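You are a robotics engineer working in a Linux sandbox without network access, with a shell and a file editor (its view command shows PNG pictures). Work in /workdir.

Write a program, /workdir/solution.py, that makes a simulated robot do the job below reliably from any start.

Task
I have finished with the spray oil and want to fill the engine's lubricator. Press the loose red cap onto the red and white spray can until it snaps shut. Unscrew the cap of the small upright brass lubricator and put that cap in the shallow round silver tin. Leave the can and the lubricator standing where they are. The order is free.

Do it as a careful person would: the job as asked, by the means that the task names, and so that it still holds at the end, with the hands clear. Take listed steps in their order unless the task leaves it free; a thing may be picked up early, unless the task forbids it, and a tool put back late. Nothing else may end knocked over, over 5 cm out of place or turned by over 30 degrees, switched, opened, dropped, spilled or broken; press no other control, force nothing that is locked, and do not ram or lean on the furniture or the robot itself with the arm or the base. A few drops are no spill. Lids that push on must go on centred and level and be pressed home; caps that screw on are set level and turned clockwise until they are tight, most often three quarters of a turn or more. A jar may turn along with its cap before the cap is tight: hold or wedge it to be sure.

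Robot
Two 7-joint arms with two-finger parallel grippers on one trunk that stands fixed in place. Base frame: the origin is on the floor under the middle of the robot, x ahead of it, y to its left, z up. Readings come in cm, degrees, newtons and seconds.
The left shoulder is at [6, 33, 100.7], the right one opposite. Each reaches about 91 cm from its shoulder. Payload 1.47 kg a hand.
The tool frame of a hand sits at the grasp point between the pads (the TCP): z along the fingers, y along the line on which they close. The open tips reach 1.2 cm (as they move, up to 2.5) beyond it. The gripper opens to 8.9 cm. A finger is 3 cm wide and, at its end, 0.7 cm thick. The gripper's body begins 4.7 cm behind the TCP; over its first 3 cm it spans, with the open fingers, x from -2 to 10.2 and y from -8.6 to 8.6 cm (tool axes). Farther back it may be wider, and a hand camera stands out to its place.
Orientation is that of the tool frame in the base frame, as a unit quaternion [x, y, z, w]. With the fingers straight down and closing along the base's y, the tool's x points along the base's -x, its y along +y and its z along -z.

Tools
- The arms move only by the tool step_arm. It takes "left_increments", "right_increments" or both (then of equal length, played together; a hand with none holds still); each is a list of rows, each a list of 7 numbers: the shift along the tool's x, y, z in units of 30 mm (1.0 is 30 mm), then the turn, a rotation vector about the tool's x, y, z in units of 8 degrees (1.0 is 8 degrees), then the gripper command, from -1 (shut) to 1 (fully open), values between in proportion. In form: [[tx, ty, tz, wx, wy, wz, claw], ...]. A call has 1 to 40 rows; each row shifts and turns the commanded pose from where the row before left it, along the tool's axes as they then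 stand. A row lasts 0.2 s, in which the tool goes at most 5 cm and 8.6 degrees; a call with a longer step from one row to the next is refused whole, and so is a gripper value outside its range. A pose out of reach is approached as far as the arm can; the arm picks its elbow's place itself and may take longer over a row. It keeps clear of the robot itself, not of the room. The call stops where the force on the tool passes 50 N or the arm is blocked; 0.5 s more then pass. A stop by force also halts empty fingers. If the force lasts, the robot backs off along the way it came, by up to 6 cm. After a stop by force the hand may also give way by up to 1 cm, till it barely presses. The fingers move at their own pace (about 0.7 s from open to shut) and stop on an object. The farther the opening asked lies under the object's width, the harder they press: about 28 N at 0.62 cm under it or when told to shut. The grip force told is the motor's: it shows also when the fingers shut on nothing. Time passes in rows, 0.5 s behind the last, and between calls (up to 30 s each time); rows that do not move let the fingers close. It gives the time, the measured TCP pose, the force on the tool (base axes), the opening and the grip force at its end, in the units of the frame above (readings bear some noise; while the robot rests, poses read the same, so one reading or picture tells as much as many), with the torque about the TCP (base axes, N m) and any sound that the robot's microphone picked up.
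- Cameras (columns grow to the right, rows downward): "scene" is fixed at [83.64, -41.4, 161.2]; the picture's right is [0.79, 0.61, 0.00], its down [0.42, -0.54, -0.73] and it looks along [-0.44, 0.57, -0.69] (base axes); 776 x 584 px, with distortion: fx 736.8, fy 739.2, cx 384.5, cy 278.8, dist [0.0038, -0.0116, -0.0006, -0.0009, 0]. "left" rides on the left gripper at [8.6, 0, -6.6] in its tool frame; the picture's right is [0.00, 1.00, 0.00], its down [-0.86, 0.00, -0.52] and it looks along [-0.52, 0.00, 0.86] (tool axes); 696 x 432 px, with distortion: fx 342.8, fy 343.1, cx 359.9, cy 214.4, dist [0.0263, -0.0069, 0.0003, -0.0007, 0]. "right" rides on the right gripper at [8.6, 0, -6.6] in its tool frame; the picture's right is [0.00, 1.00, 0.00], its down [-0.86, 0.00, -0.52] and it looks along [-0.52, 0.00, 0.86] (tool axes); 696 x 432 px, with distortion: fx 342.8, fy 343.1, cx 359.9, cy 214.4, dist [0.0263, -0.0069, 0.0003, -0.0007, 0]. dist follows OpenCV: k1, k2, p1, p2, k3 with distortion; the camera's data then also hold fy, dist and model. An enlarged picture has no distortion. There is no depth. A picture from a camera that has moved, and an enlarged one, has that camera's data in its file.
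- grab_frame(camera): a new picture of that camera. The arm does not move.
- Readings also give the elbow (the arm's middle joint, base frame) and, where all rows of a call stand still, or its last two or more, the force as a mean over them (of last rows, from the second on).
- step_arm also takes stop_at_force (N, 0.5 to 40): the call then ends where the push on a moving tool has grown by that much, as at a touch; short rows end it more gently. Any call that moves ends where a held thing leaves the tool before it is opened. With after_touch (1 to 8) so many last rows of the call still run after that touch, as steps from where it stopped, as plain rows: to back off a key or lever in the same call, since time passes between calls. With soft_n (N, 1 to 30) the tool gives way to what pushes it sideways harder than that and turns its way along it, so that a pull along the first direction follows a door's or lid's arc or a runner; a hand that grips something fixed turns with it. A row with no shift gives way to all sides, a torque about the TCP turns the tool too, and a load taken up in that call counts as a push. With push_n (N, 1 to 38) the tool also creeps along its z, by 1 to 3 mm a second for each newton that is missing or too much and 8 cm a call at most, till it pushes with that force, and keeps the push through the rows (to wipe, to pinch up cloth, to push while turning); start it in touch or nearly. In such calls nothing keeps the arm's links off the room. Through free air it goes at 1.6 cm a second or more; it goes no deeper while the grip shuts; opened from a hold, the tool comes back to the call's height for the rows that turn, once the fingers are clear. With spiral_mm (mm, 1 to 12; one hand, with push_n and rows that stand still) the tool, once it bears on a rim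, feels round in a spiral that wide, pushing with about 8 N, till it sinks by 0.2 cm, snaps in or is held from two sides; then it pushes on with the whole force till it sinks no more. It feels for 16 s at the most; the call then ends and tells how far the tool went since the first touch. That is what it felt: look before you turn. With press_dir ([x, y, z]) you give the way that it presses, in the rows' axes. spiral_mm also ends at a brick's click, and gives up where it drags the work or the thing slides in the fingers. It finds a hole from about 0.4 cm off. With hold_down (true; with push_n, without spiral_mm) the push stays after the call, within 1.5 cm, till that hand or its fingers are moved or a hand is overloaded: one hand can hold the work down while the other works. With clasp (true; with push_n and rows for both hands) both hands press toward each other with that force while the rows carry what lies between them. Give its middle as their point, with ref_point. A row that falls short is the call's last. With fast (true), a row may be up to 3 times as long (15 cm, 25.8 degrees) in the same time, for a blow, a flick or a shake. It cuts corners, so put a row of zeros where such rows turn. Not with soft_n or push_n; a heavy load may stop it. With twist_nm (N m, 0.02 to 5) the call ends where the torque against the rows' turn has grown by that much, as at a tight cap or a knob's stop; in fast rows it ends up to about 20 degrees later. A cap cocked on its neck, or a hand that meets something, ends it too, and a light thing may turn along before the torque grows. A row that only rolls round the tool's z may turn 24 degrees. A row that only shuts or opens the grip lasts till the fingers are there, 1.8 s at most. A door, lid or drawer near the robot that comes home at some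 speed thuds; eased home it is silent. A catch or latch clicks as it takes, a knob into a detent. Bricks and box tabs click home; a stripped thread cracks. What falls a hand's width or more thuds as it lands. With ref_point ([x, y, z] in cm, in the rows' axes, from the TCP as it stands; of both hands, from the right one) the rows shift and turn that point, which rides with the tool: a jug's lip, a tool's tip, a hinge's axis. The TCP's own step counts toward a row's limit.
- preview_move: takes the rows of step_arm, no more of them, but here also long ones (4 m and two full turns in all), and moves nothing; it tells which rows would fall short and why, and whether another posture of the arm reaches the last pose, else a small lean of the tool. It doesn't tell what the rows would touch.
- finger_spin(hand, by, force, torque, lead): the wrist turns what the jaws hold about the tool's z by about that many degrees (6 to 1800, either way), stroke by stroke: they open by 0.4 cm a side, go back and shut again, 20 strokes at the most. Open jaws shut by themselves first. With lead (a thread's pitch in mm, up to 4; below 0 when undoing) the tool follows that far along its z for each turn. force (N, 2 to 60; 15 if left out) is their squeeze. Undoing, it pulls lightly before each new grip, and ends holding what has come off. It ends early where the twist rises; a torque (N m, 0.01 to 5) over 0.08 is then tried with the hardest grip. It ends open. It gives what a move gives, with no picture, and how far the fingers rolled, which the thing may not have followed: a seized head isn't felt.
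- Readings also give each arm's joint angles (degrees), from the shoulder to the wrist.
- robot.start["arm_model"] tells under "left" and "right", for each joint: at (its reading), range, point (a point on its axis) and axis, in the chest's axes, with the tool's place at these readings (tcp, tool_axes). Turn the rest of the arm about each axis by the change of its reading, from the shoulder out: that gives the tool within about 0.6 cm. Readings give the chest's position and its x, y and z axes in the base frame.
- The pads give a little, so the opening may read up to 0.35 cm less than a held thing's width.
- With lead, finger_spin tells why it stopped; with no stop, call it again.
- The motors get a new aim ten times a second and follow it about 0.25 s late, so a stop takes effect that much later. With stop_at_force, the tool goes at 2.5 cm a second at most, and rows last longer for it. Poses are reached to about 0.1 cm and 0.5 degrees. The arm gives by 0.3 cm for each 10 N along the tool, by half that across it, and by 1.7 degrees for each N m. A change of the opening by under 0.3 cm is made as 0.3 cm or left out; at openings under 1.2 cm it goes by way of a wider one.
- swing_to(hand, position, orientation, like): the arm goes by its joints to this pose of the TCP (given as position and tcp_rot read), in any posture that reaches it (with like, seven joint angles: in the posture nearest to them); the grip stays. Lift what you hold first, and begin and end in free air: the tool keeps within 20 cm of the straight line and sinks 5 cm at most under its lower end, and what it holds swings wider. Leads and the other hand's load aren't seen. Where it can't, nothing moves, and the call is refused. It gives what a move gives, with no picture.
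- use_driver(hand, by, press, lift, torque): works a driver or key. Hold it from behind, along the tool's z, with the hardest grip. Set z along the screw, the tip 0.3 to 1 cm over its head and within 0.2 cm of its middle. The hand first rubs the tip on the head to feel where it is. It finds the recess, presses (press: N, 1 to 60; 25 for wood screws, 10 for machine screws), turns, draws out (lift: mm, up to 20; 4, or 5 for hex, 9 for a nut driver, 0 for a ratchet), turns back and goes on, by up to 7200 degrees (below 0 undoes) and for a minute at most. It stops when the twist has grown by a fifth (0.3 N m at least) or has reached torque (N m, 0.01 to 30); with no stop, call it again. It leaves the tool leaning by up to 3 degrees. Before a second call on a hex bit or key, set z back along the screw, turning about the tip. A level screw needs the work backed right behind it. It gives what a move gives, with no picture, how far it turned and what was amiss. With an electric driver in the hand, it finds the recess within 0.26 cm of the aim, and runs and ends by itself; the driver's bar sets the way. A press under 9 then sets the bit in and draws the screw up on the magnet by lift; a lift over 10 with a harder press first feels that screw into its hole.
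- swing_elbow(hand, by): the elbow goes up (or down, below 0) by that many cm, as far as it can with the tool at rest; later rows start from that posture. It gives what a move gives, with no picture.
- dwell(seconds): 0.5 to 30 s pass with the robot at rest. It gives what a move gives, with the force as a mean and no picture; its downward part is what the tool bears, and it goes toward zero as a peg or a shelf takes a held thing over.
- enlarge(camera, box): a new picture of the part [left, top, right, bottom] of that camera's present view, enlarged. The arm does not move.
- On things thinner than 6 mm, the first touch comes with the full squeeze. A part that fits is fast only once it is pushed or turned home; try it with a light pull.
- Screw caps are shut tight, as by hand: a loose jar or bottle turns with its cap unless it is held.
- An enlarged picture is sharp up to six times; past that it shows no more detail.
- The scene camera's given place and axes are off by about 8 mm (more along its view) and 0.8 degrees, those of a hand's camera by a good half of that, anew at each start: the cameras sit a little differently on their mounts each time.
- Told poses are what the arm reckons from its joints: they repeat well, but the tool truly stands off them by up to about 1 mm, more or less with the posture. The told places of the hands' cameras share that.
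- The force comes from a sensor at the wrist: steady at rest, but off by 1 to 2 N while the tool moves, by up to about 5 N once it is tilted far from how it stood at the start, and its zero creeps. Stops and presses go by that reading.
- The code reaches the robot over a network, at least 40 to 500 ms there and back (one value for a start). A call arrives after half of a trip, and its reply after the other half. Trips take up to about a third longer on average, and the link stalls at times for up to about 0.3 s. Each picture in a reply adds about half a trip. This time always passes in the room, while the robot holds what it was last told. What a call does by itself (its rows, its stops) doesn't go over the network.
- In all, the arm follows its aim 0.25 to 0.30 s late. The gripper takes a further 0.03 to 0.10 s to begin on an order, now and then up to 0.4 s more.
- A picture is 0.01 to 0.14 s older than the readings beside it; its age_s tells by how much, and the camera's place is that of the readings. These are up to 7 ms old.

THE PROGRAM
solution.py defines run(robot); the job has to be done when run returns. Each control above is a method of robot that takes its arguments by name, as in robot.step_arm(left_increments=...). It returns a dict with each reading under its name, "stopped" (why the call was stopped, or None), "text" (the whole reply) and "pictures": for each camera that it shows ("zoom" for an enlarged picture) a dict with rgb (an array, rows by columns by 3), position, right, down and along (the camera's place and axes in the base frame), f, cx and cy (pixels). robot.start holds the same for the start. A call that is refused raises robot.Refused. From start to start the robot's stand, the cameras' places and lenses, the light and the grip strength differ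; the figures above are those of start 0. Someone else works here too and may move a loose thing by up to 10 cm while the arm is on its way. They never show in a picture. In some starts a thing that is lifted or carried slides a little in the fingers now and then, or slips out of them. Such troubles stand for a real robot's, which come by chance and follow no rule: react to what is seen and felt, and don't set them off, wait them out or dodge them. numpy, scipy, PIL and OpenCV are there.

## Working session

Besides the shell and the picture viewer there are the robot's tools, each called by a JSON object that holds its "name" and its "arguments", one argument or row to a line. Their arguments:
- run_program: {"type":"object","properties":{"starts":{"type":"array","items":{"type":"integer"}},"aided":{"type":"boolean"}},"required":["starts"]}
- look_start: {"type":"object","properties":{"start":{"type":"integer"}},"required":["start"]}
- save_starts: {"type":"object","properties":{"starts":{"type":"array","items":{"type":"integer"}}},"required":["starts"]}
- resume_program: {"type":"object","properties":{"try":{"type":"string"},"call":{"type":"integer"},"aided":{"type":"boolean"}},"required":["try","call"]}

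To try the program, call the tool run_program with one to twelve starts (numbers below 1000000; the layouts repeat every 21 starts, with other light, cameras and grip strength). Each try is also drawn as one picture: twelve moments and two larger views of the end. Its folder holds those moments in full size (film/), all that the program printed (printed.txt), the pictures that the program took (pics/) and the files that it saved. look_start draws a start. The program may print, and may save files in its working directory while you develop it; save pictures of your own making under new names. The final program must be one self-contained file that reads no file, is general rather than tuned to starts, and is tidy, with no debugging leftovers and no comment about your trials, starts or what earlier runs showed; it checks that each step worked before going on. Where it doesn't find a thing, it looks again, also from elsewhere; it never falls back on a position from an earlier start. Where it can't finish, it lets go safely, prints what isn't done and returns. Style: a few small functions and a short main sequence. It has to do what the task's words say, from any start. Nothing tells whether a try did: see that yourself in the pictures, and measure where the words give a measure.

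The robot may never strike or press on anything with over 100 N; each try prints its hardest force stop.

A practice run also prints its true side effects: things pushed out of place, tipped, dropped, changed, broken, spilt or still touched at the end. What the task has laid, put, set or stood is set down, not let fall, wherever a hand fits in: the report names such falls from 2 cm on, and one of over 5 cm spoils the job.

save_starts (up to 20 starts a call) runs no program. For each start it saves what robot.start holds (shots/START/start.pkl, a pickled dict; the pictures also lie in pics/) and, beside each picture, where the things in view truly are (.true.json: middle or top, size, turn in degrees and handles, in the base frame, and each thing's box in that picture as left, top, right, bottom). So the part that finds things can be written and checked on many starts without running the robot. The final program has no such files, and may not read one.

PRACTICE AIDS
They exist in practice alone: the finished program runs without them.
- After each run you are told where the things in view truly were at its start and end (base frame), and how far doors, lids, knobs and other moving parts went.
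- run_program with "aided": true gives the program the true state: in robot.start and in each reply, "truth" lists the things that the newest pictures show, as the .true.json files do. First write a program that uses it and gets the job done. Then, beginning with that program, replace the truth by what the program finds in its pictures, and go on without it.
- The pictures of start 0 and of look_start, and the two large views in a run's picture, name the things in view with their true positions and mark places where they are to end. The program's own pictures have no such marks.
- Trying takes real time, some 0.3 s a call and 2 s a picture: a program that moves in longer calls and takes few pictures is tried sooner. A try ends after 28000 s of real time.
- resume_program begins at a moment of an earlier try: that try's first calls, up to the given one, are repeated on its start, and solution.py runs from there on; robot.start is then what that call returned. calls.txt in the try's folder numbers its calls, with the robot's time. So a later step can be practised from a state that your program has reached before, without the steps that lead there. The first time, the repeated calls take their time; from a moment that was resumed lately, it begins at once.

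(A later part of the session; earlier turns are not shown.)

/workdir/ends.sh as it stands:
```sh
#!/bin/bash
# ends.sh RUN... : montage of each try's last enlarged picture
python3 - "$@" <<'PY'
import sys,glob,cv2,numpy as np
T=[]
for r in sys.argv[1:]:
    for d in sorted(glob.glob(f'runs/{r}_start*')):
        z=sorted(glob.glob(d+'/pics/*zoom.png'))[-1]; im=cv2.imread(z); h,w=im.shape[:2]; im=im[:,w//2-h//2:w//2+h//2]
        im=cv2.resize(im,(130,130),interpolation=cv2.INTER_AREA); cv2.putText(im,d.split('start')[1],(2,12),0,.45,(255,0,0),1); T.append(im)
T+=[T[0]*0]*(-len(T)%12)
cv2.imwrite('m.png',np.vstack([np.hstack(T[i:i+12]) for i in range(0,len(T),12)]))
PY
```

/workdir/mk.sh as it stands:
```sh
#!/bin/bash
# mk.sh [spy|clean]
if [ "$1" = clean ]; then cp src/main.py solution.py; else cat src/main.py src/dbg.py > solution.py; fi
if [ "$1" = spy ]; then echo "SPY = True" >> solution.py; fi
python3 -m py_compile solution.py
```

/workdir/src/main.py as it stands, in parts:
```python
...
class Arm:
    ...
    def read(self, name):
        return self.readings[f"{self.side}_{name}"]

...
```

View /workdir/m.png

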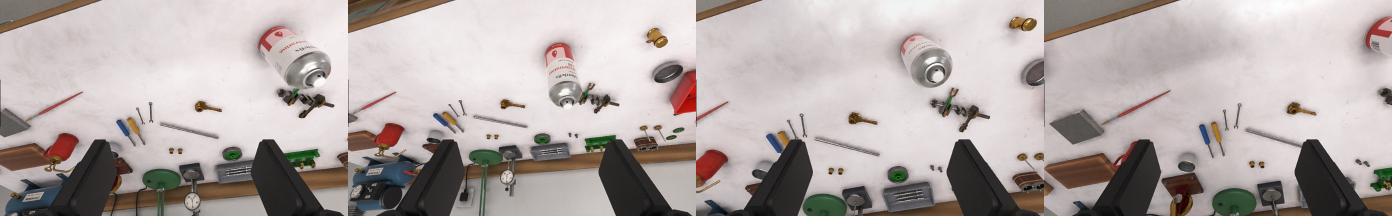

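```bash
cd /workdir && cp src/main.py src/main_v6.py && ./mk.sh clean && cmp solution.py src/main.py && wc -l solution.py && python3 - <<'E'
import ast,re
src=open('solution.py').read(); t=ast.parse(src)
names=[n.name for n in ast.walk(t) if isinstance(n,(ast.FunctionDef,ast.ClassDef))]
for n in t.body:
    if isinstance(n,ast.Assign):
        names+=[x.id for x in ast.walk(n.targets[0]) if isinstance(x,ast.Name)]
    if isinstance(n,(ast.Import,ast.ImportFrom)): names+=[a.asname or a.name for a in n.names]
print('unused:',[n for n in set(names) if len(re.findall(r'\b'+n+r'\b',src))<2])
print('longest:',sorted(((n.end_lineno-n.lineno+1,n.name) for n in ast.walk(t) if isinstance(n,ast.FunctionDef)),reverse=True)[:5])
print(re.findall(r'.*(?:open\(|truth|print\(|start \d|TODO|upside_down).*',src))
E
sed -n '/^class Thing/,/^def spray_can/p' solution.py
```

```text
783 solution.py
unused: ['run']
longest: [(26, 'unscrew'), (22, 'likely_places'), (20, 'open_the_lubricator'), (19, 'hold_lubricator'), (18, 'pick_up_red_cap')]
['def is_open(arm, body):', '    if cap.at is not None and is_open(left, body):', '            print(f"Trouble: {trouble}")', '    print(f"Not done: {lack}")']
class Thing:
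    """A round thing on the bench; its points are given from the middle of its foot.

    A cue (map, inner, outer) says that a picture's map is higher at the inner points than at
    the outer ones; their angle 0 faces the camera. The outline runs round `sharp` and `faint`,
    is followed up to `margin` beyond them, and is only measured where it runs along `sharp`.
    A fallen cap shows its `flank` or its `underside` and needs one or two quarter `turns`, made
    with its middle at the point `pinch` of the hand. It is sought within `roam` of its last place.
    """
    name: str
    radius: float
    height: float
    cues: list
    sharp: np.ndarray = None
    faint: np.ndarray = None
    margin: float = 0.5
    least_score: float = 0.5
    most_misfit: float = 0.1
    roam: float = 20
    flank: "Thing" = None
    underside: "Thing" = None
    pinch: tuple = None
    at: np.ndarray = None
    yaw: float = 0.0
    turns: int = 0


def red_cap():
    cap = Thing("red cap", 3.3, 4.6, [
        ("red", arc(1.8, 4.6), None),
        ("red", arc(2.8, 4.6, 90, 270), arc(3.8, 4.6, 90, 270)),
        ("red", arc(2.8, 4.6, -80, 80), arc(3.9, 0, -80, 80))],
        sharp=rings((3.23, 4.15), (3.2, 4.32), (3.1, 4.47), (2.95, 4.57), (2.78, 4.6)),
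        faint=rings((3.23, 0)), roam=35, pinch=(0, 0, 0.4))
    lying = np.concatenate([cap.sharp, cap.faint])[:, ::-1] + (-2.3, 0, 3.23)
    cap.flank = replace(cap, sharp=lying, faint=arc(0, 3), margin=2.5)
    cap.underside = replace(cap, sharp=rings((3.3, 4.6)), most_misfit=0.045)
    return cap


def spray_can():
```

{"name": "run_program", "arguments": {
  "starts": [200,201,202,203,204,205,206,207,208,209,210,211]
}}

```text
start 200: the program ran to its end; ended at 352 s after 237 calls; force stops 0; side effects: none; picture: runs/071_start200/film.png
truly, at the start (base frame, cm): penetrating oil can middle [62.5, -5.0, 96.1], turned -90.0 degrees; brass lubricator middle [62.5, 14.4, 89.7], turned -90.0 degrees; lubricator cap middle [62.5, 15.0, 91.8], turned -90.0 degrees
truly, at the end (base frame, cm): penetrating oil can middle [62.5, -5.0, 96.1], turned -90.0 degrees; brass lubricator middle [62.5, 14.6, 89.7], turned -96.0 degrees; lid middle [62.5, -5.0, 103.3], turned -91.0 degrees

start 201: the program ran to its end; ended at 342 s after 239 calls; force stops 0; side effects: none; picture: runs/071_start201/film.png
truly, at the start (base frame, cm): penetrating oil can middle [57.5, 0.0, 96.1], turned -90.0 degrees; brass lubricator middle [57.5, 19.4, 89.7], turned -90.0 degrees; lubricator cap middle [57.5, 20.0, 91.8], turned -90.0 degrees; lid middle [59.0, -12.0, 90.3], turned -90.0 degrees
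truly, at the end (base frame, cm): penetrating oil can middle [57.3, -0.2, 96.1], turned -90.0 degrees; brass lubricator middle [57.5, 19.8, 89.7], turned -96.0 degrees; lid middle [57.3, -0.2, 103.3], turned -91.0 degrees; lubricator cap middle [69.1, 26.2, 88.6], turned -7.0 degrees; 5 BA spanner middle [70.0, -33.0, 88.1], turned -20.0 degrees; nut tin middle [69.6, 25.9, 88.8], turned -91.0 degrees; 7 BA spanner middle [70.5, -36.5, 88.1], turned -8.0 degrees; oil brush middle [60.5, -58.5, 88.5], turned -78.0 degrees; second big end nut middle [73.9, 38.3, 88.9], turned -76.0 degrees

start 202: the program ran to its end; ended at 310 s after 240 calls; force stops 0; side effects: none; picture: runs/071_start202/film.png
truly, at the start (base frame, cm): penetrating oil can middle [62.5, -5.0, 96.1], turned -90.0 degrees; brass lubricator middle [62.5, 14.4, 89.7], turned -90.0 degrees; lubricator cap middle [62.5, 15.0, 91.8], turned -90.0 degrees; lid middle [64.0, -17.0, 90.3], turned -90.0 degrees
truly, at the end (base frame, cm): penetrating oil can middle [62.5, -5.0, 96.1], turned -90.0 degrees; brass lubricator middle [62.7, 14.4, 89.7], turned -98.0 degrees; lid middle [62.5, -5.0, 103.3], turned -91.0 degrees

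start 203: the program ran to its end; ended at 317 s after 237 calls; force stops 0; side effects: none; picture: runs/071_start203/film.png
truly, at the start (base frame, cm): penetrating oil can middle [57.5, 0.0, 96.1], turned -90.0 degrees; brass lubricator middle [57.5, 19.4, 89.7], turned -90.0 degrees; lid middle [59.0, -12.0, 90.3], turned -90.0 degrees; lubricator cap middle [57.5, 20.0, 91.8], turned -90.0 degrees
truly, at the end (base frame, cm): penetrating oil can middle [57.6, 0.1, 96.1], turned -90.0 degrees; brass lubricator middle [57.4, 19.7, 89.7], turned -96.0 degrees; lid middle [57.6, 0.1, 103.3], turned -91.0 degrees; lubricator cap middle [68.8, 26.3, 88.6], turned -4.0 degrees; nut tin middle [69.5, 26.0, 88.8], turned -90.0 degrees; 5 BA spanner middle [70.0, -33.0, 88.1], turned -20.0 degrees; 7 BA spanner middle [70.5, -36.5, 88.1], turned -8.0 degrees; oil brush middle [60.5, -58.5, 88.5], turned -78.0 degrees; second big end nut middle [73.9, 38.3, 88.9], turned -76.0 degrees

start 204: the program ran to its end; ended at 308 s after 239 calls; force stops 0; side effects: none; picture: runs/071_start204/film.png
truly, at the start (base frame, cm): penetrating oil can middle [62.5, -5.0, 96.1], turned -90.0 degrees; brass lubricator middle [62.5, 14.4, 89.7], turned -90.0 degrees; lid middle [64.0, -17.0, 90.3], turned -90.0 degrees
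truly, at the end (base frame, cm): penetrating oil can middle [62.4, -5.1, 96.1], turned -91.0 degrees; brass lubricator middle [62.6, 14.4, 89.7], turned -98.0 degrees; lid middle [62.4, -5.1, 103.3], turned -91.0 degrees

start 205: the program ran to its end; ended at 403 s after 238 calls; force stops 0; side effects: none; picture: runs/071_start205/film.png
truly, at the start (base frame, cm): penetrating oil can middle [62.5, -5.0, 96.1], turned -90.0 degrees; brass lubricator middle [62.5, 14.4, 89.7], turned -90.0 degrees; lubricator cap middle [62.5, 15.0, 91.8], turned -90.0 degrees
truly, at the end (base frame, cm): penetrating oil can middle [62.5, -5.0, 96.1], turned -90.0 degrees; brass lubricator middle [62.5, 14.7, 89.7], turned -96.0 degrees; lid middle [62.5, -5.0, 103.3], turned -91.0 degrees

start 206: the program ran to its end; ended at 408 s after 247 calls; force stops 0; side effects: none; picture: runs/071_start206/film.png
truly, at the start (base frame, cm): penetrating oil can middle [62.5, -5.0, 96.1], turned -90.0 degrees; brass lubricator middle [62.5, 14.4, 89.7], turned -90.0 degrees; lid middle [64.0, -17.0, 90.3], turned -90.0 degrees; lubricator cap middle [62.5, 15.0, 91.8], turned -90.0 degrees
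truly, at the end (base frame, cm): penetrating oil can middle [62.4, -5.1, 96.1], turned -90.0 degrees; brass lubricator middle [62.7, 14.5, 89.7], turned -98.0 degrees; lid middle [62.4, -5.1, 103.3], turned -91.0 degrees

start 207: the program ran to its end; ended at 575 s after 308 calls; force stops 0; side effects: none; picture: runs/071_start207/film.png
truly, at the start (base frame, cm): penetrating oil can middle [62.5, -5.0, 96.1], turned -90.0 degrees; brass lubricator middle [62.5, 14.4, 89.7], turned -90.0 degrees; lubricator cap middle [62.5, 15.0, 91.8], turned -90.0 degrees; lid middle [64.0, -17.0, 90.3], turned -90.0 degrees
truly, at the end (base frame, cm): penetrating oil can middle [62.5, -5.1, 96.1], turned -89.0 degrees; brass lubricator middle [62.5, 14.5, 89.7], turned -96.0 degrees; lid middle [62.5, -5.1, 103.3], turned -46.0 degrees
truly, parts that move: pump strap liner turns from 0 (shut) to 360 (open) degrees: 0 at the start, 0 to 0 on the way, 0 at the end
Trouble: a thing has slipped out of the fingers

start 208: the program ran to its end; ended at 411 s after 237 calls; force stops 0; side effects: none; picture: runs/071_start208/film.png
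truly, at the start (base frame, cm): penetrating oil can middle [62.5, -5.0, 96.1], turned -90.0 degrees; brass lubricator middle [62.5, 14.4, 89.7], turned -90.0 degrees; lubricator cap middle [62.5, 15.0, 91.8], turned -90.0 degrees; lid middle [64.0, -17.0, 90.3], turned -90.0 degrees
truly, at the end (base frame, cm): penetrating oil can middle [62.6, -5.0, 96.1], turned -89.0 degrees; brass lubricator middle [62.5, 14.6, 89.7], turned -97.0 degrees; lid middle [62.6, -5.0, 103.3], turned -90.0 degrees

start 209: the program ran to its end; ended at 320 s after 236 calls; force stops 0; side effects: none; picture: runs/071_start209/film.png
truly, at the start (base frame, cm): penetrating oil can middle [62.5, -5.0, 96.1], turned -90.0 degrees; brass lubricator middle [62.5, 14.4, 89.7], turned -90.0 degrees; lubricator cap middle [62.5, 15.0, 91.8], turned -90.0 degrees; lid middle [64.0, -17.0, 90.3], turned -90.0 degrees
truly, at the end (base frame, cm): penetrating oil can middle [62.5, -4.9, 96.1], turned -90.0 degrees; brass lubricator middle [62.6, 14.6, 89.7], turned -97.0 degrees; lid middle [62.5, -4.9, 103.3], turned -90.0 degrees

start 210: the program ran to its end; ended at 306 s after 239 calls; force stops 0; side effects: none; picture: runs/071_start210/film.png
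truly, at the start (base frame, cm): penetrating oil can middle [57.5, -5.0, 96.1], turned -90.0 degrees; brass lubricator middle [57.5, 14.4, 89.7], turned -90.0 degrees; lubricator cap middle [57.5, 15.0, 91.8], turned -90.0 degrees; lid middle [59.0, -17.0, 90.3], turned -90.0 degrees; nut tin middle [69.5, 21.0, 88.8], turned -90.0 degrees
truly, at the end (base frame, cm): penetrating oil can middle [57.5, -5.1, 96.1], turned -91.0 degrees; brass lubricator middle [57.9, 14.5, 89.7], turned -96.0 degrees; lid middle [57.5, -5.1, 103.3], turned -91.0 degrees; 5 BA spanner middle [70.0, -38.0, 88.1], turned -20.0 degrees; lubricator cap middle [69.1, 21.0, 88.6], turned -5.0 degrees; 7 BA spanner middle [70.5, -41.5, 88.1], turned -8.0 degrees; brass pump eccentric middle [71.0, -23.6, 89.0], turned 60.0 degrees; pump strap cap middle [71.0, -23.5, 88.4], turned -124.0 degrees; nut tin middle [69.7, 20.8, 88.8], turned -90.0 degrees; second big end nut middle [73.9, 33.3, 88.9], turned -76.0 degrees

start 211: the program ran to its end; ended at 309 s after 234 calls; force stops 0; side effects: none; picture: runs/071_start211/film.png
truly, at the start (base frame, cm): penetrating oil can middle [57.5, 0.0, 96.1], turned -90.0 degrees; brass lubricator middle [57.5, 19.4, 89.7], turned -90.0 degrees; lubricator cap middle [57.5, 20.0, 91.8], turned -90.0 degrees; lid middle [59.0, -12.0, 90.3], turned -90.0 degrees
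truly, at the end (base frame, cm): penetrating oil can middle [57.5, 0.0, 96.1], turned -90.0 degrees; brass lubricator middle [57.8, 19.4, 89.7], turned -97.0 degrees; lid middle [57.5, 0.0, 103.3], turned -91.0 degrees; lubricator cap middle [69.4, 26.0, 88.6], turned -5.0 degrees; 5 BA spanner middle [70.0, -33.0, 88.1], turned -20.0 degrees; nut tin middle [69.8, 25.8, 88.8], turned -90.0 degrees; 7 BA spanner middle [70.5, -36.5, 88.1], turned -8.0 degrees; oil brush middle [60.5, -58.5, 88.5], turned -78.0 degrees; second big end nut middle [73.9, 38.3, 88.9], turned -76.0 degrees
```

```bash
cd /workdir && ./ends.sh 071; cat runs/071_start207/printed.txt | head -3; grep -c . runs/071_start207/calls.txt
```

```text
Trouble: a thing has slipped out of the fingers
308
```

View /workdir/m.png

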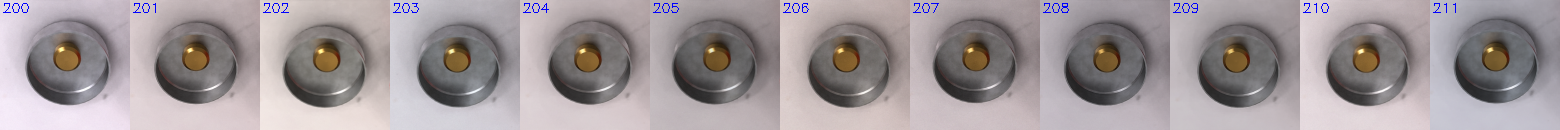

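View /workdir/runs/071_start207/film.png

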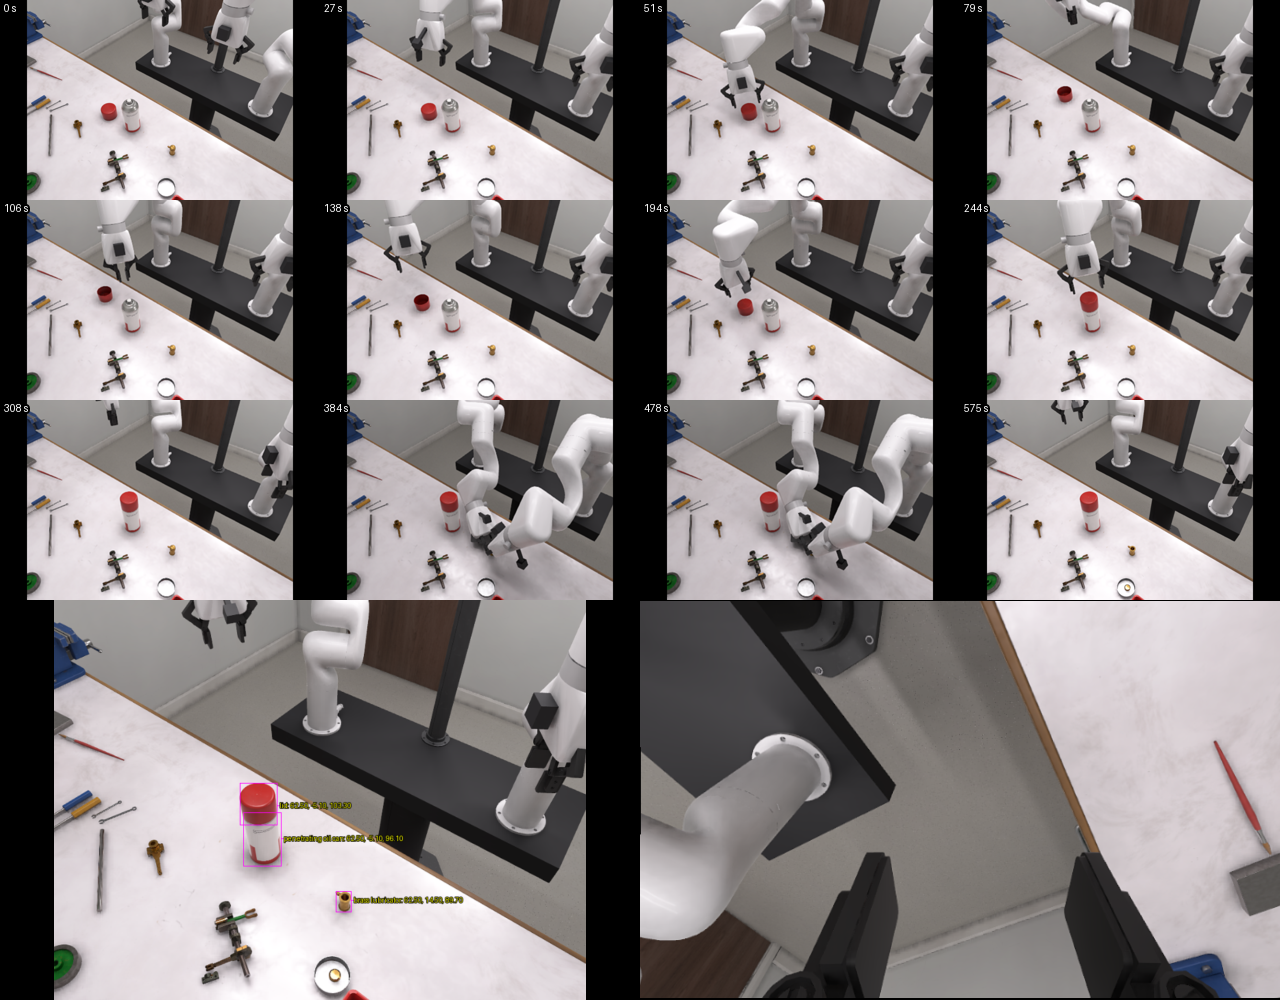

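{"name": "run_program", "arguments": {
  "starts": [3001,3002,3003,3004,3005,3006,3007,3008,3009,3010,3011,3012]
}}

```text
start 3001: the program ran to its end; ended at 328 s after 237 calls; force stops 0; side effects: none; picture: runs/072_start3001/film.png
truly, at the start (base frame, cm): penetrating oil can middle [62.5, -5.0, 96.1], turned -90.0 degrees; brass lubricator middle [62.5, 14.4, 89.7], turned -90.0 degrees; lid middle [64.0, -17.0, 90.3], turned -90.0 degrees
truly, at the end (base frame, cm): penetrating oil can middle [62.4, -5.0, 96.1], turned -90.0 degrees; brass lubricator middle [62.8, 14.6, 89.7], turned -98.0 degrees; lid middle [62.4, -5.0, 103.3], turned -91.0 degrees

start 3002: the program ran to its end; ended at 322 s after 237 calls; force stops 0; side effects: none; picture: runs/072_start3002/film.png
truly, at the start (base frame, cm): penetrating oil can middle [62.5, -5.0, 96.1], turned -90.0 degrees; brass lubricator middle [62.5, 14.4, 89.7], turned -90.0 degrees; lubricator cap middle [62.5, 15.0, 91.8], turned -90.0 degrees
truly, at the end (base frame, cm): penetrating oil can middle [62.5, -5.0, 96.1], turned -90.0 degrees; brass lubricator middle [62.6, 14.5, 89.7], turned -96.0 degrees; lid middle [62.5, -5.0, 103.3], turned -91.0 degrees

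start 3003: the program ran to its end; ended at 320 s after 240 calls; force stops 0; side effects: none; picture: runs/072_start3003/film.png
truly, at the start (base frame, cm): penetrating oil can middle [57.5, -5.0, 96.1], turned -90.0 degrees; brass lubricator middle [57.5, 14.4, 89.7], turned -90.0 degrees; lid middle [59.0, -17.0, 90.3], turned -90.0 degrees
truly, at the end (base frame, cm): penetrating oil can middle [57.4, -5.1, 96.1], turned -90.0 degrees; brass lubricator middle [57.7, 14.7, 89.7], turned -96.0 degrees; lid middle [57.4, -5.1, 103.3], turned -91.0 degrees; 5 BA spanner middle [70.0, -38.0, 88.1], turned -20.0 degrees; lubricator cap middle [68.8, 21.1, 88.6], turned -1.0 degrees; 7 BA spanner middle [70.5, -41.5, 88.1], turned -8.0 degrees; brass pump eccentric middle [71.0, -23.6, 89.0], turned 60.0 degrees; pump strap cap middle [71.0, -23.5, 88.4], turned -124.0 degrees; nut tin middle [69.5, 20.8, 88.8], turned -91.0 degrees; second big end nut middle [73.9, 33.3, 88.9], turned -76.0 degrees

start 3004: the program ran to its end; ended at 379 s after 234 calls; force stops 0; side effects: none; picture: runs/072_start3004/film.png
truly, at the start (base frame, cm): penetrating oil can middle [57.5, 0.0, 96.1], turned -90.0 degrees; brass lubricator middle [57.5, 19.4, 89.7], turned -90.0 degrees; lubricator cap middle [57.5, 20.0, 91.8], turned -90.0 degrees; lid middle [59.0, -12.0, 90.3], turned -90.0 degrees
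truly, at the end (base frame, cm): penetrating oil can middle [57.4, 0.0, 96.1], turned -90.0 degrees; brass lubricator middle [57.7, 19.6, 89.7], turned -95.0 degrees; lid middle [57.4, 0.0, 103.3], turned -91.0 degrees; lubricator cap middle [69.5, 26.3, 88.6], turned -3.0 degrees; 5 BA spanner middle [70.0, -33.0, 88.1], turned -20.0 degrees; nut tin middle [69.8, 26.0, 88.8], turned -89.0 degrees; 7 BA spanner middle [70.5, -36.5, 88.1], turned -8.0 degrees; oil brush middle [60.5, -58.5, 88.5], turned -78.0 degrees; second big end nut middle [73.9, 38.3, 88.9], turned -76.0 degrees

start 3005: the program ran to its end; ended at 350 s after 239 calls; force stops 0; side effects: none; picture: runs/072_start3005/film.png
truly, at the start (base frame, cm): penetrating oil can middle [62.5, -5.0, 96.1], turned -90.0 degrees; brass lubricator middle [62.5, 14.4, 89.7], turned -90.0 degrees; lubricator cap middle [62.5, 15.0, 91.8], turned -90.0 degrees; lid middle [64.0, -17.0, 90.3], turned -90.0 degrees
truly, at the end (base frame, cm): penetrating oil can middle [62.5, -4.9, 96.1], turned -90.0 degrees; brass lubricator middle [62.5, 14.4, 89.7], turned -100.0 degrees; lid middle [62.5, -4.9, 103.3], turned -91.0 degrees

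start 3006: the program ran to its end; ended at 363 s after 237 calls; force stops 0; side effects: none; picture: runs/072_start3006/film.png
truly, at the start (base frame, cm): penetrating oil can middle [57.5, -5.0, 96.1], turned -90.0 degrees; brass lubricator middle [57.5, 14.4, 89.7], turned -90.0 degrees; lubricator cap middle [57.5, 15.0, 91.8], turned -90.0 degrees
truly, at the end (base frame, cm): penetrating oil can middle [57.5, -5.0, 96.1], turned -90.0 degrees; brass lubricator middle [57.4, 14.8, 89.7], turned -95.0 degrees; lid middle [57.5, -5.0, 103.3], turned -91.0 degrees; 5 BA spanner middle [70.0, -38.0, 88.1], turned -20.0 degrees; lubricator cap middle [69.2, 21.4, 88.6], turned -4.0 degrees; 7 BA spanner middle [70.5, -41.5, 88.1], turned -8.0 degrees; nut tin middle [69.6, 21.0, 88.8], turned -90.0 degrees; brass pump eccentric middle [71.0, -23.6, 89.0], turned 60.0 degrees; pump strap cap middle [71.0, -23.5, 88.4], turned -124.0 degrees; second big end nut middle [73.9, 33.3, 88.9], turned -76.0 degrees

start 3007: the program ran to its end; ended at 350 s after 237 calls; force stops 0; side effects: none; picture: runs/072_start3007/film.png
truly, at the start (base frame, cm): penetrating oil can middle [57.5, 0.0, 96.1], turned -90.0 degrees; brass lubricator middle [57.5, 19.4, 89.7], turned -90.0 degrees; lubricator cap middle [57.5, 20.0, 91.8], turned -90.0 degrees
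truly, at the end (base frame, cm): penetrating oil can middle [57.4, -0.1, 96.1], turned -90.0 degrees; brass lubricator middle [57.4, 19.7, 89.7], turned -95.0 degrees; lid middle [57.4, -0.1, 103.3], turned -91.0 degrees; lubricator cap middle [69.0, 26.3, 88.6], turned -8.0 degrees; 5 BA spanner middle [70.0, -33.0, 88.1], turned -20.0 degrees; nut tin middle [69.6, 25.9, 88.8], turned -90.0 degrees; 7 BA spanner middle [70.5, -36.5, 88.1], turned -8.0 degrees; oil brush middle [60.5, -58.5, 88.5], turned -78.0 degrees; second big end nut middle [73.9, 38.3, 88.9], turned -76.0 degrees

start 3008: the program ran to its end; ended at 321 s after 233 calls; force stops 0; side effects: none; picture: runs/072_start3008/film.png
truly, at the start (base frame, cm): penetrating oil can middle [62.5, -5.0, 96.1], turned -90.0 degrees; brass lubricator middle [62.5, 14.4, 89.7], turned -90.0 degrees; lid middle [64.0, -17.0, 90.3], turned -90.0 degrees; lubricator cap middle [62.5, 15.0, 91.8], turned -90.0 degrees
truly, at the end (base frame, cm): penetrating oil can middle [62.6, -5.0, 96.1], turned -90.0 degrees; brass lubricator middle [62.6, 14.5, 89.7], turned -96.0 degrees; lid middle [62.6, -5.0, 103.3], turned -90.0 degrees
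truly, parts that move: pump strap liner turns from 0 (shut) to 360 (open) degrees: 0 at the start, 0 to 0 on the way, 0 at the end

start 3009: the program ran to its end; ended at 363 s after 239 calls; force stops 0; side effects: none; picture: runs/072_start3009/film.png
truly, at the start (base frame, cm): penetrating oil can middle [57.5, -5.0, 96.1], turned -90.0 degrees; brass lubricator middle [57.5, 14.4, 89.7], turned -90.0 degrees; lubricator cap middle [57.5, 15.0, 91.8], turned -90.0 degrees; lid middle [59.0, -17.0, 90.3], turned -90.0 degrees; nut tin middle [69.5, 21.0, 88.8], turned -90.0 degrees
truly, at the end (base frame, cm): penetrating oil can middle [57.4, -5.1, 96.1], turned -91.0 degrees; brass lubricator middle [57.3, 14.9, 89.7], turned -96.0 degrees; lid middle [57.4, -5.1, 103.3], turned -90.0 degrees; 5 BA spanner middle [70.0, -38.0, 88.1], turned -20.0 degrees; lubricator cap middle [68.9, 21.4, 88.6], turned -8.0 degrees; 7 BA spanner middle [70.5, -41.5, 88.1], turned -8.0 degrees; nut tin middle [69.5, 21.0, 88.8], turned -90.0 degrees; brass pump eccentric middle [71.0, -23.6, 89.0], turned 60.0 degrees; pump strap cap middle [71.0, -23.5, 88.4], turned -124.0 degrees; second big end nut middle [73.9, 33.3, 88.9], turned -76.0 degrees

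start 3010: the program ran to its end; ended at 390 s after 233 calls; force stops 0; side effects: none; picture: runs/072_start3010/film.png
truly, at the start (base frame, cm): penetrating oil can middle [57.5, 0.0, 96.1], turned -90.0 degrees; brass lubricator middle [57.5, 19.4, 89.7], turned -90.0 degrees; lid middle [59.0, -12.0, 90.3], turned -90.0 degrees; lubricator cap middle [57.5, 20.0, 91.8], turned -90.0 degrees
truly, at the end (base frame, cm): penetrating oil can middle [57.4, -0.1, 96.1], turned -90.0 degrees; brass lubricator middle [57.7, 19.6, 89.7], turned -96.0 degrees; lid middle [57.4, -0.1, 103.3], turned -91.0 degrees; lubricator cap middle [69.4, 26.2, 88.6], turned -4.0 degrees; 5 BA spanner middle [70.0, -33.0, 88.1], turned -20.0 degrees; nut tin middle [69.7, 25.9, 88.8], turned -90.0 degrees; 7 BA spanner middle [70.5, -36.5, 88.1], turned -8.0 degrees; oil brush middle [60.5, -58.5, 88.5], turned -78.0 degrees; second big end nut middle [73.9, 38.3, 88.9], turned -76.0 degrees

start 3011: the program ran to its end; ended at 398 s after 238 calls; force stops 0; side effects: none; picture: runs/072_start3011/film.png
truly, at the start (base frame, cm): penetrating oil can middle [62.5, -5.0, 96.1], turned -90.0 degrees; brass lubricator middle [62.5, 14.4, 89.7], turned -90.0 degrees; lubricator cap middle [62.5, 15.0, 91.8], turned -90.0 degrees; lid middle [64.0, -17.0, 90.3], turned -90.0 degrees
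truly, at the end (base frame, cm): penetrating oil can middle [62.5, -5.0, 96.1], turned -90.0 degrees; brass lubricator middle [62.5, 14.6, 89.7], turned -96.0 degrees; lid middle [62.5, -5.0, 103.3], turned -91.0 degrees

start 3012: the program ran to its end; ended at 384 s after 266 calls; force stops 0; side effects: none; picture: runs/072_start3012/film.png
truly, at the start (base frame, cm): penetrating oil can middle [57.5, -5.0, 96.1], turned -90.0 degrees; brass lubricator middle [57.5, 14.4, 89.7], turned -90.0 degrees; lubricator cap middle [57.5, 15.0, 91.8], turned -90.0 degrees; lid middle [59.0, -17.0, 90.3], turned -90.0 degrees
truly, at the end (base frame, cm): penetrating oil can middle [57.5, -5.0, 96.1], turned -90.0 degrees; brass lubricator middle [57.3, 14.9, 89.7], turned -96.0 degrees; lid middle [57.5, -5.0, 103.3], turned -140.0 degrees; 5 BA spanner middle [70.0, -38.0, 88.1], turned -20.0 degrees; lubricator cap middle [69.3, 21.4, 88.6], turned -4.0 degrees; 7 BA spanner middle [70.5, -41.5, 88.1], turned -8.0 degrees; brass pump eccentric middle [71.0, -23.6, 89.0], turned 60.0 degrees; pump strap cap middle [71.0, -23.5, 88.4], turned -124.0 degrees; nut tin middle [69.7, 21.0, 88.8], turned -90.0 degrees; second big end nut middle [73.9, 33.3, 88.9], turned -76.0 degrees
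Trouble: a thing has slipped out of the fingers
```

```bash
cd /workdir && ./ends.sh 072; cmp solution.py src/main.py && cmp solution.py runs/072_start3012/solution.py && cmp solution.py runs/071_start200/solution.py && echo "same file"; grep -l "Not done" runs/07[12]_*/printed.txt
```

```text
same file
```

View /workdir/m.png

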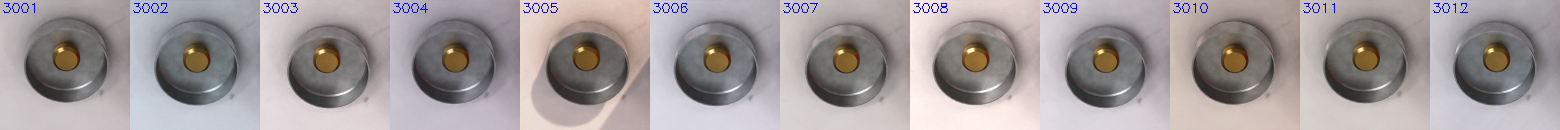

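View /workdir/runs/072_start3012/film.png

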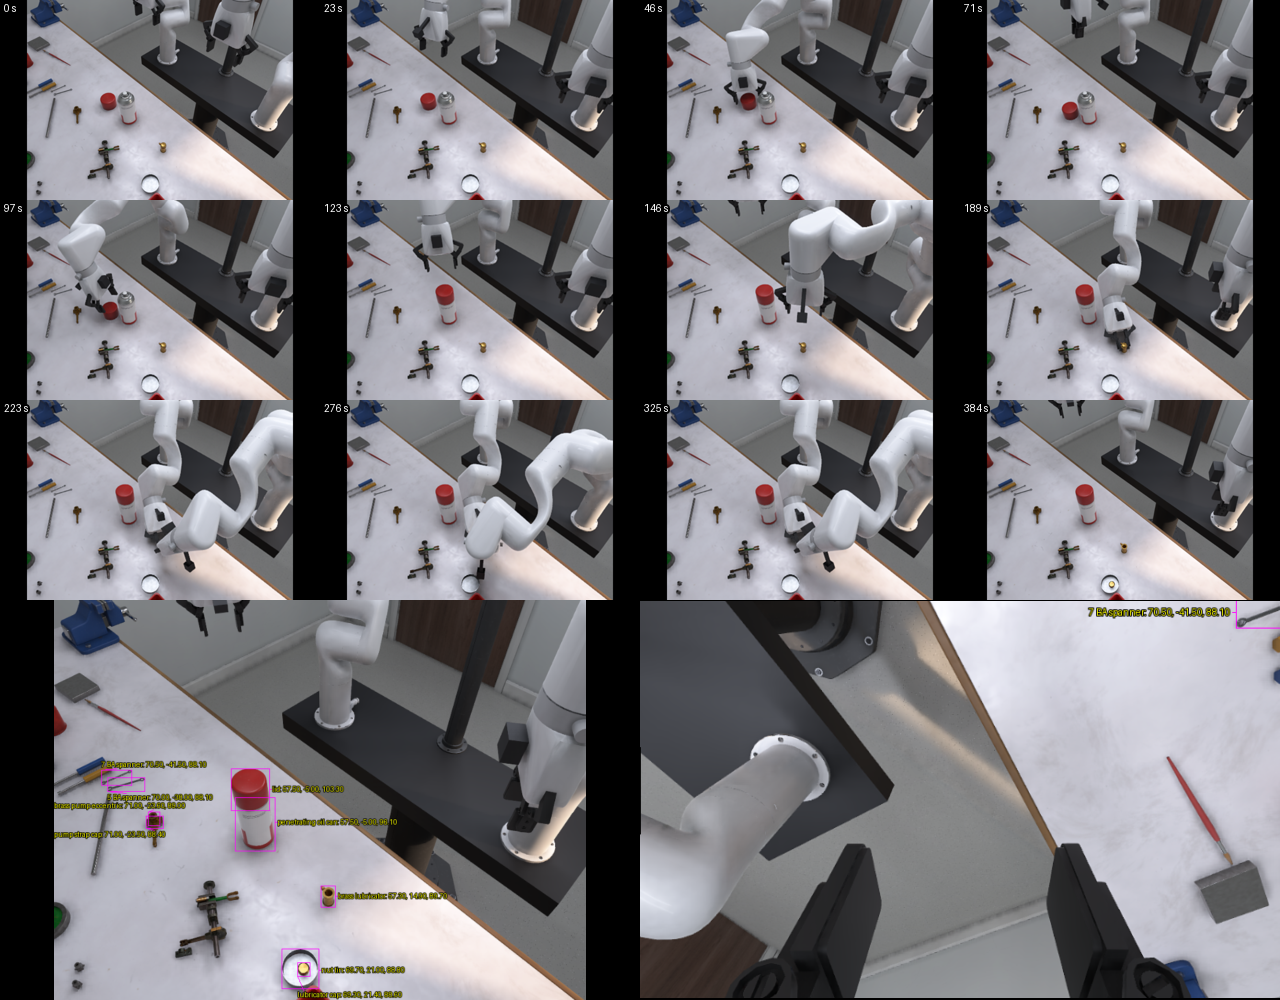

